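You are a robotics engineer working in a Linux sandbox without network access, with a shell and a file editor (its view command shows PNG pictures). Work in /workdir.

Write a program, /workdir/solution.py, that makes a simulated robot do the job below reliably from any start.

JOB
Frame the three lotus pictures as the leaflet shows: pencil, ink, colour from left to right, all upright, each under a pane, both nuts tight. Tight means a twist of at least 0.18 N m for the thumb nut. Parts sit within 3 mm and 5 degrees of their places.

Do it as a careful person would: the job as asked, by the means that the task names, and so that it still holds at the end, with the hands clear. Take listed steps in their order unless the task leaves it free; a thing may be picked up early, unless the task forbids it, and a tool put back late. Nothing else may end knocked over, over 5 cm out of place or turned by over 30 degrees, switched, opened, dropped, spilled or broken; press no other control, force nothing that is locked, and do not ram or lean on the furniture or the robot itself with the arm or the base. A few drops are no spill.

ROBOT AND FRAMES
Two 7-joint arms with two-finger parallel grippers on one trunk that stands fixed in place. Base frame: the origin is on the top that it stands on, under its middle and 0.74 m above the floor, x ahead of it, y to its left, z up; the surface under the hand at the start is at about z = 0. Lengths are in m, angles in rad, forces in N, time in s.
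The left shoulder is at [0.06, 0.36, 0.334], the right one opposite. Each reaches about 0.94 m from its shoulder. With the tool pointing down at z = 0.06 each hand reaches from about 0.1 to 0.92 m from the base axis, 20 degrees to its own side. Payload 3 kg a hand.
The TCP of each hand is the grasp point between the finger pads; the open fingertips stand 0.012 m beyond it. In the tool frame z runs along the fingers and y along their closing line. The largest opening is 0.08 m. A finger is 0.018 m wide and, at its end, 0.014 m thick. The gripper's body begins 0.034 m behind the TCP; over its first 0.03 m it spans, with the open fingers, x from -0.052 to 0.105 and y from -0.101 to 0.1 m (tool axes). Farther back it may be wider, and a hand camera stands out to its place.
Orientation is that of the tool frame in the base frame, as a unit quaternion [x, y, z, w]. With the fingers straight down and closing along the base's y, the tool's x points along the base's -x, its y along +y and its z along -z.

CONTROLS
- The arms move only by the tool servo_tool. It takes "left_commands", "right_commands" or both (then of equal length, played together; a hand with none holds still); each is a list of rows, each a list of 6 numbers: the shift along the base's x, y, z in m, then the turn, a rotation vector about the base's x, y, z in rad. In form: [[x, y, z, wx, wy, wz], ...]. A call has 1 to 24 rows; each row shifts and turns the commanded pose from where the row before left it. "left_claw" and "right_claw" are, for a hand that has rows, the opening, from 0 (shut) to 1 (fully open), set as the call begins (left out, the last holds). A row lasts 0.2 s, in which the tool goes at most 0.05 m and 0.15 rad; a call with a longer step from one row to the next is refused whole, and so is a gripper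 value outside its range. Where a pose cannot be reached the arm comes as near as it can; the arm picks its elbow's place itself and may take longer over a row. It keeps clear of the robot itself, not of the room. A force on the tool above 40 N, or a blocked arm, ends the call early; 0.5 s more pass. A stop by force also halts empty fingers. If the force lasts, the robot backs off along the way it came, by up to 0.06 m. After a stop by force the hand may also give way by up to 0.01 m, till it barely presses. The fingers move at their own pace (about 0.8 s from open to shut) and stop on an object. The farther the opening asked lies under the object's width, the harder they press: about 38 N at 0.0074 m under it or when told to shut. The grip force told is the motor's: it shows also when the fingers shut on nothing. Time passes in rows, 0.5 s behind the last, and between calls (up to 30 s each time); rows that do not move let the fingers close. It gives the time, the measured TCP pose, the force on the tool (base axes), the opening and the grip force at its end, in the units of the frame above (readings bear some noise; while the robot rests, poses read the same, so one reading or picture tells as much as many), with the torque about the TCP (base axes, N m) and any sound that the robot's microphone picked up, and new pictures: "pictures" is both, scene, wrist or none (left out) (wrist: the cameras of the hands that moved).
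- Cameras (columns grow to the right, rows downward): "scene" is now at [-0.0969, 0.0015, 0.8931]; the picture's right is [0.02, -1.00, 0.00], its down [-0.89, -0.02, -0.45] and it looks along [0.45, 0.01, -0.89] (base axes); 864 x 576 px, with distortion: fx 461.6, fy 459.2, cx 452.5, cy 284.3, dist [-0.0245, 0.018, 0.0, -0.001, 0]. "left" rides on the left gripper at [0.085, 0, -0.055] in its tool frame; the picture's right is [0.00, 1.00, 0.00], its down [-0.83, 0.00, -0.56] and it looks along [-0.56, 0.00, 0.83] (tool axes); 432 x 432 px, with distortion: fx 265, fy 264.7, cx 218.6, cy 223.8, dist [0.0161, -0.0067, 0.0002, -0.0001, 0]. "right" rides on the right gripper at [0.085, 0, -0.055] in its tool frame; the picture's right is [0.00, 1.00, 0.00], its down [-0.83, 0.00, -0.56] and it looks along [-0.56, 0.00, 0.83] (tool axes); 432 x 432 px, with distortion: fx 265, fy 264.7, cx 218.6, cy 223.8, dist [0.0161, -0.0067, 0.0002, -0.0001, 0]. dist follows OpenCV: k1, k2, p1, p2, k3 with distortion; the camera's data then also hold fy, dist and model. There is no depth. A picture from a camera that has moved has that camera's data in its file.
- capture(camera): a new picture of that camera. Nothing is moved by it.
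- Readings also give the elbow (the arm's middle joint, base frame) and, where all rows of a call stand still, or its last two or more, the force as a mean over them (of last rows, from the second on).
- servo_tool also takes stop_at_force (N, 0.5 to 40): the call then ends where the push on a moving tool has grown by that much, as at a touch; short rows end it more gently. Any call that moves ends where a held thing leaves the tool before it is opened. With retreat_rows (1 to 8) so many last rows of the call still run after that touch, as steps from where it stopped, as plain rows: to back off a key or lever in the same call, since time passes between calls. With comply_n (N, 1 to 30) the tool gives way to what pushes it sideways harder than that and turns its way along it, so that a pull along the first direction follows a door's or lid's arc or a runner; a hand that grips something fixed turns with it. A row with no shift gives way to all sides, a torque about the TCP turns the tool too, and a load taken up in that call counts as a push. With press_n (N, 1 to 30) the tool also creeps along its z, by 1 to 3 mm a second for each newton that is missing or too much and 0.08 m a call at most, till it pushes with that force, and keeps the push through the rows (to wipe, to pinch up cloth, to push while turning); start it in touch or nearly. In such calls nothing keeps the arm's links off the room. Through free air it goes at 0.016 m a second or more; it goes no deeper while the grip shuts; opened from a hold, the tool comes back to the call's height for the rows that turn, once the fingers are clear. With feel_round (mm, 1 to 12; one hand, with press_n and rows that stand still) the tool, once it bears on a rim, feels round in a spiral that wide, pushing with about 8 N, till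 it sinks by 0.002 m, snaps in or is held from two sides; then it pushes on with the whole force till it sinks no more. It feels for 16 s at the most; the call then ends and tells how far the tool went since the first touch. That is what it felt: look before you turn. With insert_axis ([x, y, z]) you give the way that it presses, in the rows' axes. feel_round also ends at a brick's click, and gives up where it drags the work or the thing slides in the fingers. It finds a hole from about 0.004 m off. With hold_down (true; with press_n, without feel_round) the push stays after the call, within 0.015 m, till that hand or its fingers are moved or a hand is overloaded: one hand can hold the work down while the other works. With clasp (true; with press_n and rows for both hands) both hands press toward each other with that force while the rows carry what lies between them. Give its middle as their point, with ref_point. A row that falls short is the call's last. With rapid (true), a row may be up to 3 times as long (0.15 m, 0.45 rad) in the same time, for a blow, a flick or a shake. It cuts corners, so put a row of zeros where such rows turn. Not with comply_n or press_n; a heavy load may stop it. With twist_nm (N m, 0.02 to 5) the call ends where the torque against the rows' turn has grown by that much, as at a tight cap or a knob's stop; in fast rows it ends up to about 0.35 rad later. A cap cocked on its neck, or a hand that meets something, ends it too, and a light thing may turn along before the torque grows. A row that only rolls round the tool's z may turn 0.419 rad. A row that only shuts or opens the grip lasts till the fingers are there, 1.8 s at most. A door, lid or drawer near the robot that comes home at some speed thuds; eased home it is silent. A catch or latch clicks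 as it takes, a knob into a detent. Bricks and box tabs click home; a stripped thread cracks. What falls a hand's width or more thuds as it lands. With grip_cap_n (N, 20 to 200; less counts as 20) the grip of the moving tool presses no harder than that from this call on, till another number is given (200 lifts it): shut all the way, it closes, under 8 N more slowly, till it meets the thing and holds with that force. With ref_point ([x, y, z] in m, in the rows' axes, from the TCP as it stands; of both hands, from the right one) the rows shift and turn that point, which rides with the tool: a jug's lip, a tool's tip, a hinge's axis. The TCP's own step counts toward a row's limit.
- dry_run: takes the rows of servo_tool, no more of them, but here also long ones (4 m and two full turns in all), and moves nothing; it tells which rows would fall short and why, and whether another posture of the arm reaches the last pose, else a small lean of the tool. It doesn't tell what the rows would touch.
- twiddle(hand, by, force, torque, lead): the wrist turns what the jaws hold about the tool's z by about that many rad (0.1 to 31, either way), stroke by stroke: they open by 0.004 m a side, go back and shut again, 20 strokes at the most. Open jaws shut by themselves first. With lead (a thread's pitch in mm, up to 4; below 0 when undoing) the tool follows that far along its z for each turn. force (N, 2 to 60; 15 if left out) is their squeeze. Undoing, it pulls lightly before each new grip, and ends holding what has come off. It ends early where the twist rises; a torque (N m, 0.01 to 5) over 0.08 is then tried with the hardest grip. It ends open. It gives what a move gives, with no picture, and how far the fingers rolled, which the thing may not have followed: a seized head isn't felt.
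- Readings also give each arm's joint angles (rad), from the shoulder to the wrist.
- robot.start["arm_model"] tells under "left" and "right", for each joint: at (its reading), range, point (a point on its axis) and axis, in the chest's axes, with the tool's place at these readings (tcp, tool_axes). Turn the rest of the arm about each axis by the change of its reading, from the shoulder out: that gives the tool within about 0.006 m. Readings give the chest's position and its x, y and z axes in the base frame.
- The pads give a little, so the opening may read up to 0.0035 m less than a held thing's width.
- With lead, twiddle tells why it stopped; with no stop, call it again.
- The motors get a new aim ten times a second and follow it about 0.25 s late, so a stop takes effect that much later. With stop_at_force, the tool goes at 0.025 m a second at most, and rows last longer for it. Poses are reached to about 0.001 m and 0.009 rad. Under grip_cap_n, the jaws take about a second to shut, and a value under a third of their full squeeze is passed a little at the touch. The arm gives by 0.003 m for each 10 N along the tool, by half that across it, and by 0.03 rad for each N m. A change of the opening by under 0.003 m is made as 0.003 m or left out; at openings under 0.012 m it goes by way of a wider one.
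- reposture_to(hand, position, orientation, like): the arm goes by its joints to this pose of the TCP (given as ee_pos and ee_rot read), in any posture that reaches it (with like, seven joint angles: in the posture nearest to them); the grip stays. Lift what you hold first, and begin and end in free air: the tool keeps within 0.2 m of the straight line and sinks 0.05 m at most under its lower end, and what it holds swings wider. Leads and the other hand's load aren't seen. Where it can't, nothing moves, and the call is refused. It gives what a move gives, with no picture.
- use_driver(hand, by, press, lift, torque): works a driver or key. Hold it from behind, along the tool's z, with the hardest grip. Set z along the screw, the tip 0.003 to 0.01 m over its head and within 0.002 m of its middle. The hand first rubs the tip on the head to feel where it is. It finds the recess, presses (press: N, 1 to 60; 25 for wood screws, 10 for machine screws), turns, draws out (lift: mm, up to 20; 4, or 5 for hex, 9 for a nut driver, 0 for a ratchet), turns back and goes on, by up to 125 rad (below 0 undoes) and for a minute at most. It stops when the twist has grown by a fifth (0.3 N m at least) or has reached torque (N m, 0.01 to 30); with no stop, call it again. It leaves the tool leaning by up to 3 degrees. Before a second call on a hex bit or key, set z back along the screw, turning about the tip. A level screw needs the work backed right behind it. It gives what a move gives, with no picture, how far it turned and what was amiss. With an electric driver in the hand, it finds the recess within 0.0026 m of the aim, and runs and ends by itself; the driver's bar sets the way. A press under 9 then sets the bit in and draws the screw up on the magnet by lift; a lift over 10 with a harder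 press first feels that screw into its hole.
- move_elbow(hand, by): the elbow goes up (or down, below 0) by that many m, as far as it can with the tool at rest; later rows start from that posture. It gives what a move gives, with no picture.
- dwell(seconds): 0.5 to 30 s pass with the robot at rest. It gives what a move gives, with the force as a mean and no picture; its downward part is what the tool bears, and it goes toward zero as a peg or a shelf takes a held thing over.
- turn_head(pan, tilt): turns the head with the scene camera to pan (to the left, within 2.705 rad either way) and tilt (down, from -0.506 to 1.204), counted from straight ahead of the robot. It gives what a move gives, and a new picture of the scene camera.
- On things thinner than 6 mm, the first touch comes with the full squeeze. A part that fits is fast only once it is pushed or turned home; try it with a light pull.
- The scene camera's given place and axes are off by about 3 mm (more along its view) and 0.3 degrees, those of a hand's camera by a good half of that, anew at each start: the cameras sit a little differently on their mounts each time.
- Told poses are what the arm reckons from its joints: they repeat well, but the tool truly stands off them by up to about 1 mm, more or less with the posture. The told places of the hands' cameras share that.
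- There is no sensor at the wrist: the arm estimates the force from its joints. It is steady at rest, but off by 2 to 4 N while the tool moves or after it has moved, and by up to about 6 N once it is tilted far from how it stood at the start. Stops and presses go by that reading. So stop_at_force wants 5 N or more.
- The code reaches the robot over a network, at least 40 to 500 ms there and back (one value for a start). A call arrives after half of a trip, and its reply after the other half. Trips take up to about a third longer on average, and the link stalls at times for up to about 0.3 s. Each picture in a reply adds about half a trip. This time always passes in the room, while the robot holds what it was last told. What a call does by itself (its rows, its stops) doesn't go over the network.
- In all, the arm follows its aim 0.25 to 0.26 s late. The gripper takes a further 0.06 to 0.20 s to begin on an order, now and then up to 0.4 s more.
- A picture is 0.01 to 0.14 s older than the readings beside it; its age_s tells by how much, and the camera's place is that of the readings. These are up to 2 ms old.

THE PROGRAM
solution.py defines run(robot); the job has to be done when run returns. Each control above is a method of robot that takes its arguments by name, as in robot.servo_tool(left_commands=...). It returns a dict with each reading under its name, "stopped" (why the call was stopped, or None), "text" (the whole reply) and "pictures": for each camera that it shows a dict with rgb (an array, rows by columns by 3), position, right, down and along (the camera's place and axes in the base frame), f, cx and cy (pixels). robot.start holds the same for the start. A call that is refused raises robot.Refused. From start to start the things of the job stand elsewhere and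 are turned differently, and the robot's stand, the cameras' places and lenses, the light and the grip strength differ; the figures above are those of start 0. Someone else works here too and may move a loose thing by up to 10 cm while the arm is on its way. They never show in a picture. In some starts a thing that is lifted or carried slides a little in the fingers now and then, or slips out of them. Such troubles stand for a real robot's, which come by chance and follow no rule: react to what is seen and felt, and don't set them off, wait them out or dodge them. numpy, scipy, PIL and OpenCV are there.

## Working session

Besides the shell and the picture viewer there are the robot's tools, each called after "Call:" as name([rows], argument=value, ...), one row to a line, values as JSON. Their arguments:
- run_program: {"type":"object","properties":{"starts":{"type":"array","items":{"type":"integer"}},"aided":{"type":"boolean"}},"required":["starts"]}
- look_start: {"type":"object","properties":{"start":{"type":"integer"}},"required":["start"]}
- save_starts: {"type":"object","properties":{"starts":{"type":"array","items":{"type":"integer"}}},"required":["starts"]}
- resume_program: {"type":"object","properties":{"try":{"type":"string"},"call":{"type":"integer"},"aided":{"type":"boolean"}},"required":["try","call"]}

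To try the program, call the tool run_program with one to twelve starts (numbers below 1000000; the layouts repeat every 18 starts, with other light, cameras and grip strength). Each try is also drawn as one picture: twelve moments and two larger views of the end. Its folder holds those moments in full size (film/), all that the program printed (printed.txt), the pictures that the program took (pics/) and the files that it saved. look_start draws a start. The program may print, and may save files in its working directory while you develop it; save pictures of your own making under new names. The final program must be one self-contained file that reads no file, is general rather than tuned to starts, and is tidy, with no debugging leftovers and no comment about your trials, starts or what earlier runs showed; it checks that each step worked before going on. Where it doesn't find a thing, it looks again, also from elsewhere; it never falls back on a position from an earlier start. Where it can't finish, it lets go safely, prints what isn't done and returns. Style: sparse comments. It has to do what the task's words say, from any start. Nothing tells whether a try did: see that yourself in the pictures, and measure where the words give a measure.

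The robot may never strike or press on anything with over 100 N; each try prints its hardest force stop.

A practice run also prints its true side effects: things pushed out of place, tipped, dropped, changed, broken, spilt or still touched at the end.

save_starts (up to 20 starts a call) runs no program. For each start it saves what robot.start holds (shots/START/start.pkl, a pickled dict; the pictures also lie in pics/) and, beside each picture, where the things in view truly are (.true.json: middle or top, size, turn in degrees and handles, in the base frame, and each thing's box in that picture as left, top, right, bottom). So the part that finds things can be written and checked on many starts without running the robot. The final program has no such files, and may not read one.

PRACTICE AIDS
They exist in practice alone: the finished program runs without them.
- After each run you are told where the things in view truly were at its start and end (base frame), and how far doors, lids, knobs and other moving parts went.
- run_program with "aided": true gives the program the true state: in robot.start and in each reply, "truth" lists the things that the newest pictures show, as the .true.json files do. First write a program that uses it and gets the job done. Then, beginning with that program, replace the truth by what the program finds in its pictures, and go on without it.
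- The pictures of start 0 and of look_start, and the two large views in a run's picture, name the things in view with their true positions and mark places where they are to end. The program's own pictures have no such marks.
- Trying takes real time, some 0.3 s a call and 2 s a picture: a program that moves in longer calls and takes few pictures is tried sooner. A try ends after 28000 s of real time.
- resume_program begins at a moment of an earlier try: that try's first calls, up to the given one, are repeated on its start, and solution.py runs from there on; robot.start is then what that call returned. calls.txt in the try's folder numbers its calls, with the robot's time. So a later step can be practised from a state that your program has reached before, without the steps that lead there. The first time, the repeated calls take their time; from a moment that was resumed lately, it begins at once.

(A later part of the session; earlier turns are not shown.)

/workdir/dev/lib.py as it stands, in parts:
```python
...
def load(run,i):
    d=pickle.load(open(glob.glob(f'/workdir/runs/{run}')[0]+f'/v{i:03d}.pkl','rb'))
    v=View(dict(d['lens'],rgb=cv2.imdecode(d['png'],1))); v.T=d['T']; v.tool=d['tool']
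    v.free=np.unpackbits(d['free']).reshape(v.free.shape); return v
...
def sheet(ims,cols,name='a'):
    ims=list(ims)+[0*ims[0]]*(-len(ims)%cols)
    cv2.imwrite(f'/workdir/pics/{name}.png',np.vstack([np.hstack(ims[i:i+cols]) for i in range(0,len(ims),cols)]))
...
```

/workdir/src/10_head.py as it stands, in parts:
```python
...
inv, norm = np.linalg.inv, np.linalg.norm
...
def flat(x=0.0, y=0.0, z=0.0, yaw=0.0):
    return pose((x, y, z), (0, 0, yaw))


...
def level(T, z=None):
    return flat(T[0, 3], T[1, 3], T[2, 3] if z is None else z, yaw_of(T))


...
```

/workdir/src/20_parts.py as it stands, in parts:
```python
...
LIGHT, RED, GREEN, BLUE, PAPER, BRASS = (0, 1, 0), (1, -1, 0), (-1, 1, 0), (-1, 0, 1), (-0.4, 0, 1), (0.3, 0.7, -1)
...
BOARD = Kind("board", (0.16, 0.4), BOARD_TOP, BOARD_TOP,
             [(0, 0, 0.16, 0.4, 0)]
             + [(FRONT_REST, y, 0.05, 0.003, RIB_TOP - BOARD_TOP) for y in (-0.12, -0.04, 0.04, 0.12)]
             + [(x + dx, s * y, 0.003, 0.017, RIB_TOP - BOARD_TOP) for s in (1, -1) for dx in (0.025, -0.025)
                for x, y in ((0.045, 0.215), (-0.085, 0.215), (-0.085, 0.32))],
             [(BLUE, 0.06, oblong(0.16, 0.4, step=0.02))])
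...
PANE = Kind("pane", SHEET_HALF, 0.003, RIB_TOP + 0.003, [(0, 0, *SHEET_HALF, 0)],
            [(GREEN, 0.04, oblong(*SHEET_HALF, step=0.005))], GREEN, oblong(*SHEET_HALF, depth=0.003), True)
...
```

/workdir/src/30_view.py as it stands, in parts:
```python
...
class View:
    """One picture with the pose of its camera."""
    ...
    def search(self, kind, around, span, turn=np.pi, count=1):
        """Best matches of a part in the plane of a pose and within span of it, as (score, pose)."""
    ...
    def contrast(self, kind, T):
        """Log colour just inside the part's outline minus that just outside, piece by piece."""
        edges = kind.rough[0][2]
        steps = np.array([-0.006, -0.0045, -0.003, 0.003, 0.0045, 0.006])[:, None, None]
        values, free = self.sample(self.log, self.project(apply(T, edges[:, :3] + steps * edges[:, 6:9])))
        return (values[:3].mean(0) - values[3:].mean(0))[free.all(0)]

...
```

View /workdir/pics/a.png

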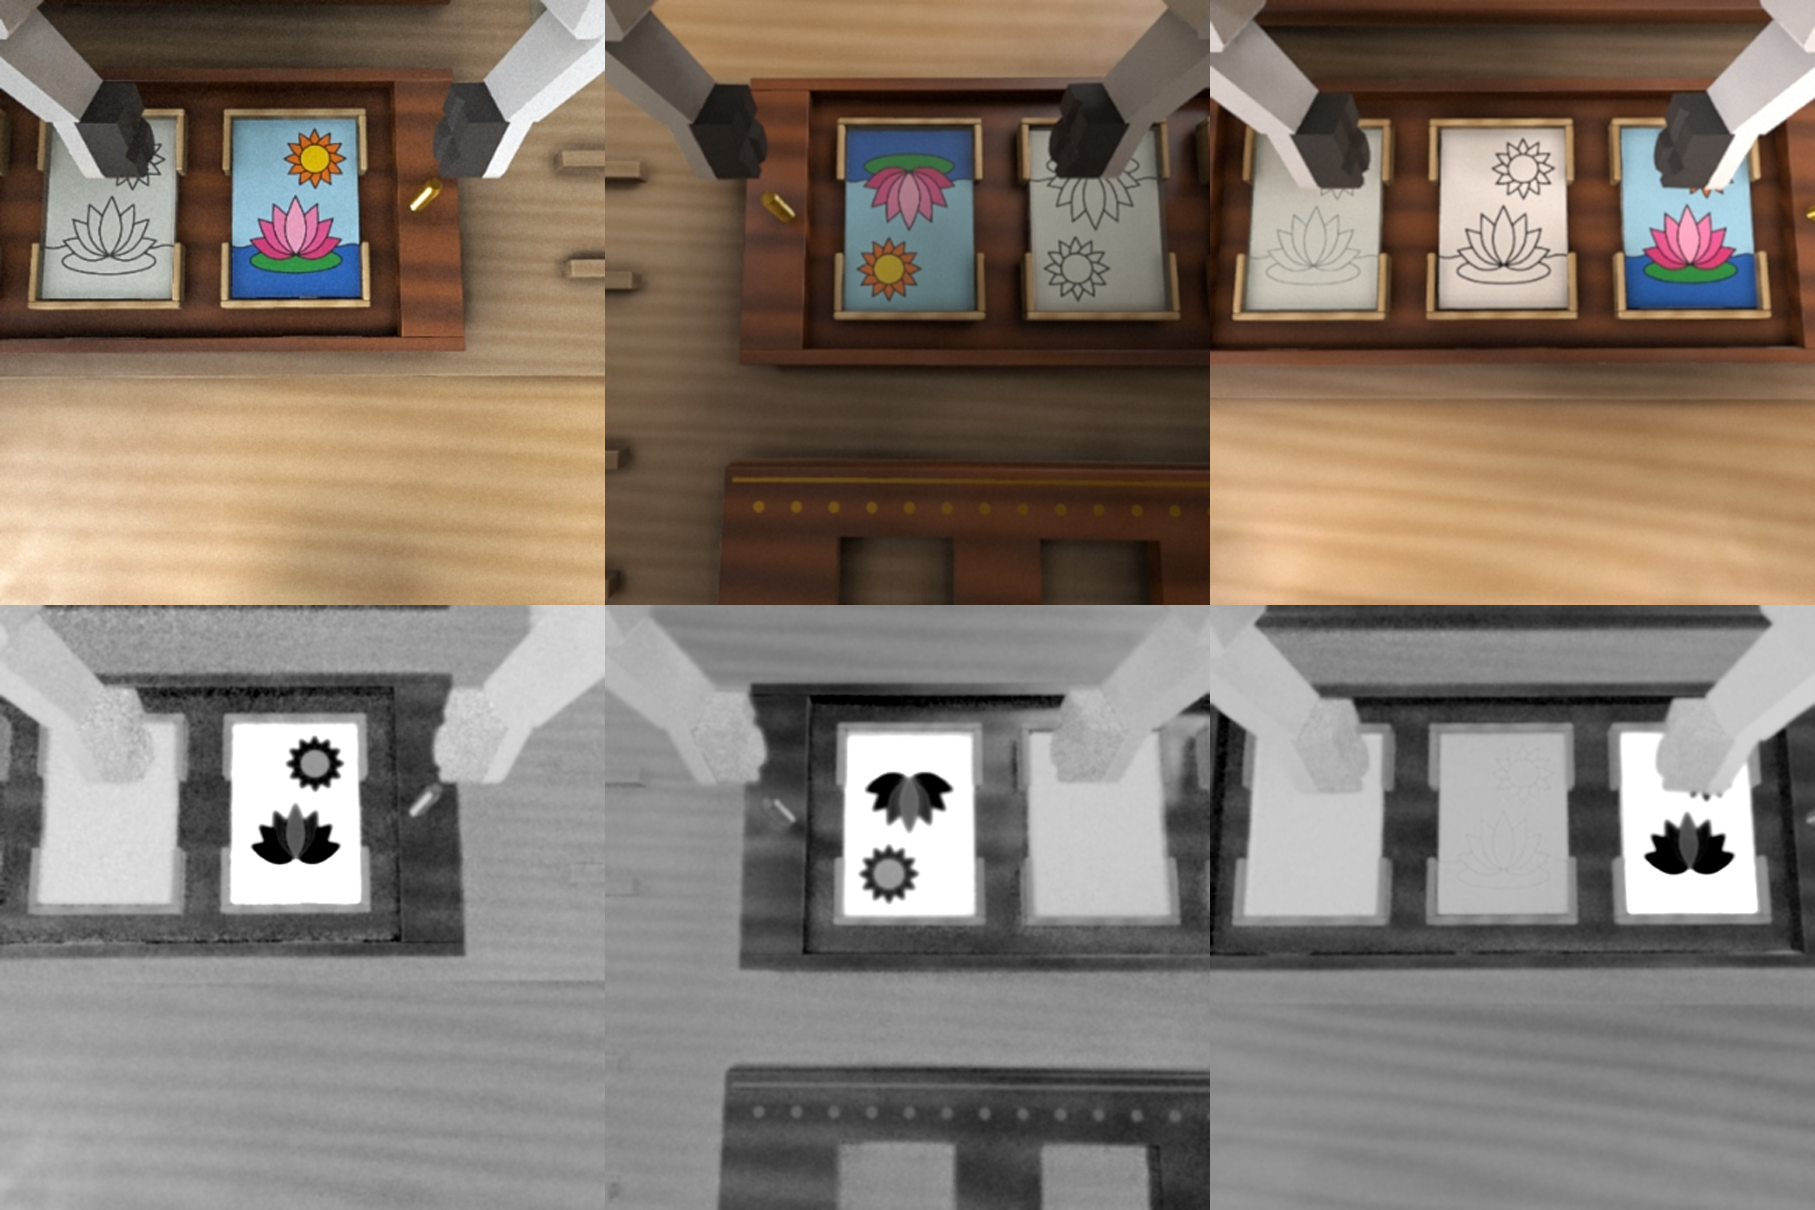

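```bash
cd /workdir && head -22 runs/012_start3/log.txt | cut -c1-150; head -16 runs/012_start1/log.txt | cut -c1-120;  grep -v hop runs/012_start6/log.txt | sed -n '/ASIDE front/,$p' | head -16 | cut -c1-150; head -16 runs/012_start6/log.txt | cut -c1-120; cat runs/012_start0/printed.txt | head -20
```

```text
[5 v1 8s]   scene board 0.49 (336 28 -3)
[5 v1 8s]   scene front 0.71 (408 26 -2)
[5 v1 8s]   scene back 0.83 (228 44 9)
[5 v1 8s]   scene ink 0.97 (262 351 -3)
[5 v1 8s]   scene colour 0.96 (258 247 -3)
[5 v1 8s]   scene pencil 0.96 (387 239 -3)
[5 v1 8s]   scene nut 0.87 (390 -248 -3)
[5 v1 8s]   scene nut 0.86 (410 303 -3)
[5 v1 8s]   scene pane 0.87 (234 -181 -3)
[5 v1 8s]   scene pane 0.86 (227 -285 -3)
[5 v1 8s]   scene pane 0.83 (364 -188 -3)
[5 v1 8s]   scene pane 0.68 (236 132 -79)
[5 v1 8s]   scene pane 0.65 (207 234 -93)
[5 v1 8s]   scene pane 0.65 (429 104 -3)
[5 v1 8s]   scene pane 0.60 (196 127 -83)
[7 v2 19s]   sight left back [226.83  46.9   24.44  -2.58   5.92 170.53] moved [-1.17  2.9  -2.56 -3.08  5.66 -1.78] 0.85
[9 v3 24s]   sight left back [226.95  48.23  24.26   0.74   3.75 170.34] moved [ 0.12  1.33 -0.19  3.49 -1.88 -0.2 ] 0.85
[11 v4 30s]   sight left back [226.58  47.41  24.55   1.68  -0.35 169.24] moved [-0.37 -0.82  0.3   1.28 -3.99 -1.1 ] 1.00
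[13 v5 34s]   sight left back [227.56  47.11  24.43  -0.93   6.34 168.04] moved [ 0.98 -0.3  -0.12 -3.16  6.43 -1.19] 1.00
[15 v6 39s]   sight left back [228.72  47.74  24.3   -2.57   3.31 169.31] moved [ 1.16  0.62 -0.13 -1.38 -3.15  1.28] 0.98
[17 v7 42s]   sight left back [227.13  47.12  24.36  -2.22   4.4  170.65] moved [-1.59 -0.62  0.07  0.26  1.12  1.34] 0.95
[17 v7 42s] calibrate left [  0.31   0.51  -2.53  -1.66   1.77  -0.1  227.57  47.84  27.    -0.78   1.29 170.32] res 0.33
[5 v1 6s]   scene board 0.49 (356 30 0)
[5 v1 6s]   scene front 0.66 (428 58 -4)
[5 v1 6s]   scene back 0.73 (270 28 0)
[5 v1 6s]   scene pencil 0.97 (400 242 0)
[5 v1 6s]   scene colour 0.97 (272 242 0)
[5 v1 6s]   scene ink 0.97 (272 344 0)
[5 v1 6s]   scene nut 0.89 (438 -250 0)
[5 v1 6s]   scene nut 0.87 (352 374 0)
[5 v1 6s]   scene pane 0.89 (272 -186 0)
[5 v1 6s]   scene pane 0.88 (272 -290 0)
[5 v1 6s]   scene pane 0.87 (400 -186 0)
[5 v1 6s]   scene pane 0.63 (342 116 -89)
[5 v1 6s]   scene pane 0.61 (430 66 -4)
[7 v2 16s]    best back (array([268.86,  28.69,  27.27,  -2.08,  -2.01,  -6.09]), 0.77)
[7 v2 16s]   sight left back [268.88  28.63  27.11  -0.44  -0.2   -5.93] moved [-1.12  0.63  0.11 -0.44 -0.2  -5.93] 0.7
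[9 v3 21s]   sight left back [267.8   29.4   27.14  -0.76   0.01  -6.29] moved [-1.08  0.77  0.03 -0.33  0.21 -0.36] 0.8
[198 v44 300s] ASIDE front
[201 v45 310s]   sight left front [435.51 -69.47  24.83   0.9   -0.18   1.75] moved [  3.51  -1.47  -0.17   0.9   -0.17 -22.86] 1.00
[201 v45 310s]    best pane (array([ 442.3 , -151.4 ,   21.78,  358.06,   10.32,  -11.74]), 0.84)
[201 v45 310s]    best pane (array([ 442.03,   10.12,   28.2 , -473.94,   18.51,   17.34]), 0.82)
[201 v45 310s] SETBACK the front cannot be moved
[207 v46 323s]   scene board 0.55 (356 -70 0)
[207 v46 323s]   scene front 0.69 (432 -66 1)
[207 v46 323s]   scene back 0.67 (266 -60 -1)
[207 v46 323s]   scene nut 0.87 (408 -358 0)
[207 v46 323s]   scene nut 0.82 (310 334 0)
[207 v46 323s]   scene pane 0.76 (430 -152 0)
[207 v46 323s]   scene pane 0.73 (448 9 0)
[207 v46 323s]   tight pane front -0.0075
[207 v46 323s] INSERT pane  right
[209 v47 332s]   sight right back [270.67 -60.89  26.92   0.92   0.36  -3.28] moved [ 4.67 -0.89 -0.08  0.92  0.35 21.34] 1.00
[211 v48 334s]    best pane (array([ 436.42, -149.11,   -1.1 , -220.55,   -5.52,    0.19]), 0.83)
[5 v1 6s]   scene board 0.54 (358 -72 0)
[5 v1 6s]   scene front 0.67 (434 -68 1)
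[5 v1 6s]   scene back 0.71 (272 -72 0)
[5 v1 6s]   scene ink 0.97 (270 248 0)
[5 v1 6s]   scene pencil 0.97 (402 144 0)
[5 v1 6s]   scene colour 0.96 (270 144 0)
[5 v1 6s]   scene nut 0.86 (410 -360 0)
[5 v1 6s]   scene nut 0.82 (310 332 0)
[5 v1 6s]   scene pane 0.84 (272 -288 0)
[5 v1 6s]   scene pane 0.80 (402 -288 0)
[5 v1 6s]   scene pane 0.76 (432 -154 0)
[5 v1 6s]   scene pane 0.69 (450 7 0)
[7 v2 18s]   sight left back [271.99 -69.6   27.54   0.11  -0.48   3.25] moved [-0.01  2.4   0.54  0.11 -0.48  3.25] 0.9
[9 v3 21s]   sight left back [271.43 -71.    27.58   0.05  -0.22   2.12] moved [-0.55 -1.4   0.04 -0.06  0.26 -1.13] 0.9
[11 v4 24s]   sight left back [270.   -71.22  27.78  -0.46   2.4    0.41] moved [-1.43 -0.22  0.2  -0.52  2.61 -1.71] 0.
[13 v5 28s]   sight left back [271.89 -70.74  27.45  -1.78  -1.83  -0.88] moved [ 1.88  0.48 -0.33 -1.32 -4.23 -1.28] 0.
Setback: the pane is not where it was
Setback: the pane is not where it was
Setback: the right hand did not arrive (stopped in row 1 (right hand): the held thing left the tool; the commanded pose is now the measured one)
Setback: the pane is not where it was
Setback: no  pane in sight
Setback: no  pane in sight
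Setback: no  pane in sight
Setback: the pane is not where it was
Setback: no  pane in sight
Setback: no  pane in sight
Setback: no  pane in sight
Not done: colour pane, frame front, thumb nut, thumb nut
```

```bash
cd /workdir/dev && cat > t1.py <<'E'
from lib import *
ims=[]
for s in (1,3,6,9):
    v=load('012_start%d'%s,1)
    ims.append(cv2.resize(v.rgb[150:450,150:800,::-1].astype(np.uint8),None,fx=1.4,fy=1.4,interpolation=cv2.INTER_CUBIC))
sheet(ims,2)
E
python t1.py
```

```text
(no output)
```

View /workdir/pics/a.png

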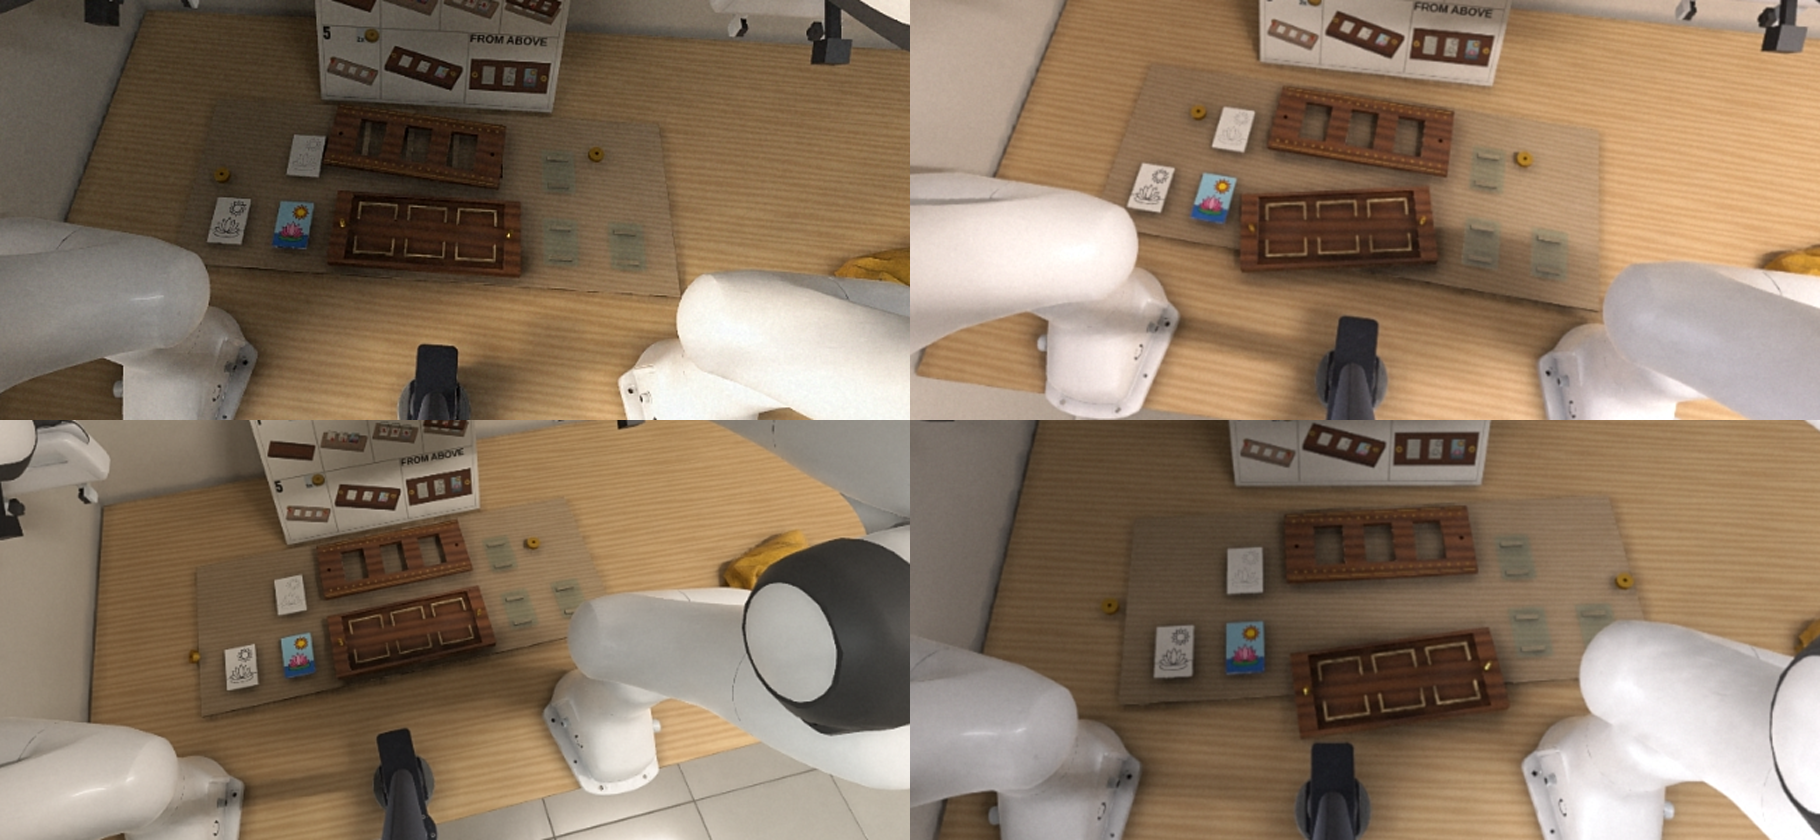

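```bash
cd /workdir/dev && cat > t2.py <<'E'
from lib import *
for s in range(18):
    st=pickle.load(open(f'/workdir/shots/{s}/start.pkl','rb'))
    v=View(st['pictures']['scene'])
    tr=json.load(open(glob.glob(f'/workdir/shots/{s}/pics/*scene.true.json')[0]))
    tr=tr if isinstance(tr,list) else tr['things']
    if s==0: print(tr[0])
    P=np.array([t.get('middle',t.get('top'))[:2] for t in tr if 'pane' in t['name']])
    _,B=v.search(BOARD,flat(0.33,0,BOARD.top),(0.12,0.2),0.25)[0]
    out=[]
    for sc,T in v.search(PANE,level(B@flat(-0.03),PANE.top),(0.21,0.52),count=10):
        if sc<0.55: continue
        c=v.contrast(PANE,T); g=c@GREEN
        true=norm(P-T[:2,3],axis=1).min()<0.01
        ok=((g>0.04)&(g<0.17)&(abs(c[:,1])<0.25)).mean()
        out.append(('T' if true else 'f')+'%.2f/%.2f/%.2f'%(sc,np.median(g),ok))
    print(s,*out)
E
python t2.py
```

```text
{'name': 'frame back', 'centre': [0.27, 0.03, 0.029], 'size': [0.3, 0.125, 0.041], 'yaw': -90.0, 'tilt': 0, 'foot_top_z': [0.008, 0.049], 'box': [363, 289, 516, 352]}Traceback (most recent call last):
  File "/workdir/dev/t2.py", line 8, in <module>
    P=np.array([t.get('middle',t.get('top'))[:2] for t in tr if 'pane' in t['name']])
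                ~~~~~~~~~~~~~~~~~~~~~~~~~~~~^^^^
TypeError: 'NoneType' object is not subscriptable
```

```bash
cd /workdir/dev && sed -i "s/t.get('middle',t.get('top'))/t['centre']/" t2.py && python t2.py
```

```text
{'name': 'frame back', 'centre': [0.27, 0.03, 0.029], 'size': [0.3, 0.125, 0.041], 'yaw': -90.0, 'tilt': 0, 'foot_top_z': [0.008, 0.049], 'box': [363, 289, 516, 352]}
0 f0.98/0.35/0.00 f0.93/0.12/0.00 f0.93/0.11/0.00 T0.89/0.10/1.00 T0.89/0.10/1.00 f0.76/0.12/0.46 f0.72/0.09/0.46 f0.69/0.08/0.33 f0.60/0.07/0.26 f0.59/0.12/0.28
1 f0.98/0.35/0.00 f0.91/0.11/0.00 f0.91/0.12/0.00 T0.89/0.11/1.00 T0.88/0.10/1.00 T0.83/0.09/1.00 f0.74/0.09/0.48 f0.65/0.08/0.39 f0.64/0.06/0.11 f0.59/0.10/0.20
2 f0.97/0.30/0.00 f0.87/0.11/0.00 f0.87/0.10/0.00 T0.84/0.09/1.00 T0.82/0.08/1.00 T0.82/0.08/1.00 f0.76/0.11/0.57 f0.67/0.08/0.76 f0.67/0.07/0.72 f0.57/0.15/0.04
3 f0.98/0.33/0.00 f0.93/0.12/0.00 f0.91/0.11/0.00 T0.88/0.10/1.00 T0.85/0.09/1.00 T0.83/0.08/1.00 f0.70/0.09/0.61 f0.68/0.08/0.72 f0.67/0.07/0.24 f0.64/0.08/0.54
4 f0.98/0.32/0.00 f0.90/0.10/0.00 T0.88/0.10/1.00 T0.85/0.09/1.00 T0.85/0.09/1.00 f0.75/0.10/0.00 f0.74/0.10/0.54 f0.72/0.10/0.69 f0.70/0.09/0.57
5 f0.97/0.31/0.00 f0.91/0.11/0.00 f0.90/0.10/0.00 T0.87/0.10/1.00 T0.85/0.09/1.00 T0.84/0.08/1.00 f0.74/0.10/0.56 f0.68/0.08/0.70 f0.67/0.08/0.69 f0.56/0.05/0.46
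6 f0.98/0.32/0.00 f0.93/0.12/0.00 f0.92/0.11/0.00 T0.83/0.08/1.00 T0.80/0.08/1.00 f0.78/0.07/0.54 f0.75/0.09/0.57 f0.66/0.08/0.44 f0.60/0.11/0.22 f0.59/0.08/0.06
7 f0.98/0.31/0.00 f0.90/0.10/0.00 f0.89/0.11/0.00 T0.88/0.10/1.00 T0.87/0.10/1.00 T0.87/0.10/1.00 f0.74/0.11/0.61 f0.67/0.08/0.63 f0.63/0.08/0.54 f0.57/0.08/0.26
8 f0.98/0.34/0.00 f0.91/0.11/0.00 f0.91/0.11/0.00 T0.88/0.10/1.00 T0.87/0.10/1.00 T0.85/0.09/1.00 f0.73/0.10/0.56 f0.69/0.09/0.57 f0.69/0.10/0.59
9 f0.98/0.33/0.00 f0.90/0.11/0.00 f0.89/0.10/0.00 T0.87/0.10/1.00 T0.85/0.09/1.00 f0.72/0.10/0.50 f0.72/0.10/0.56 f0.64/0.09/0.52
10 f0.98/0.33/0.00 f0.92/0.11/0.00 f0.89/0.11/0.00 T0.88/0.10/0.98 T0.86/0.09/1.00 T0.85/0.09/1.00 f0.73/0.09/0.48 f0.68/0.08/0.52 f0.66/0.06/0.46
11 f0.98/0.35/0.00 f0.92/0.11/0.00 f0.91/0.11/0.00 T0.87/0.09/1.00 T0.86/0.09/1.00 T0.86/0.09/1.00 f0.72/0.09/0.41 f0.69/0.08/0.37 f0.68/0.08/0.46 f0.60/0.04/0.28
12 f0.98/0.31/0.00 f0.92/0.11/0.00 f0.90/0.11/0.00 T0.85/0.09/1.00 T0.84/0.09/1.00 T0.82/0.08/1.00 f0.77/0.10/0.56 f0.74/0.09/0.70 f0.72/0.08/0.59 f0.61/0.05/0.52
13 f0.98/0.32/0.00 f0.91/0.11/0.00 f0.89/0.10/0.00 T0.82/0.08/1.00 T0.81/0.08/1.00 f0.75/0.11/0.59 f0.73/0.12/0.52 f0.71/0.12/0.50 f0.55/0.03/0.22
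14 f0.98/0.33/0.00 f0.91/0.11/0.00 f0.90/0.10/0.00 T0.88/0.11/1.00 T0.87/0.10/1.00 T0.79/0.08/1.00 f0.66/0.08/0.48 f0.61/0.07/0.59 f0.60/0.08/0.50 f0.58/0.06/0.09
15 f0.98/0.35/0.00 f0.90/0.10/0.00 T0.90/0.11/1.00 f0.90/0.10/0.00 T0.88/0.10/1.00 T0.87/0.10/1.00 f0.70/0.09/0.61 f0.67/0.08/0.41 f0.66/0.09/0.57 f0.56/0.18/0.13
16 f0.98/0.31/0.00 f0.88/0.10/0.00 f0.88/0.10/0.00 T0.85/0.09/1.00 T0.84/0.09/1.00 T0.82/0.08/1.00 f0.69/0.09/0.63 f0.68/0.09/0.74 f0.67/0.07/0.57
17 f0.98/0.33/0.00 f0.92/0.11/0.00 f0.92/0.11/0.00 T0.88/0.09/1.00 T0.87/0.10/1.00 T0.85/0.09/1.00 f0.76/0.11/0.48 f0.67/0.09/0.52 f0.66/0.06/0.20 f0.64/0.07/0.56
```

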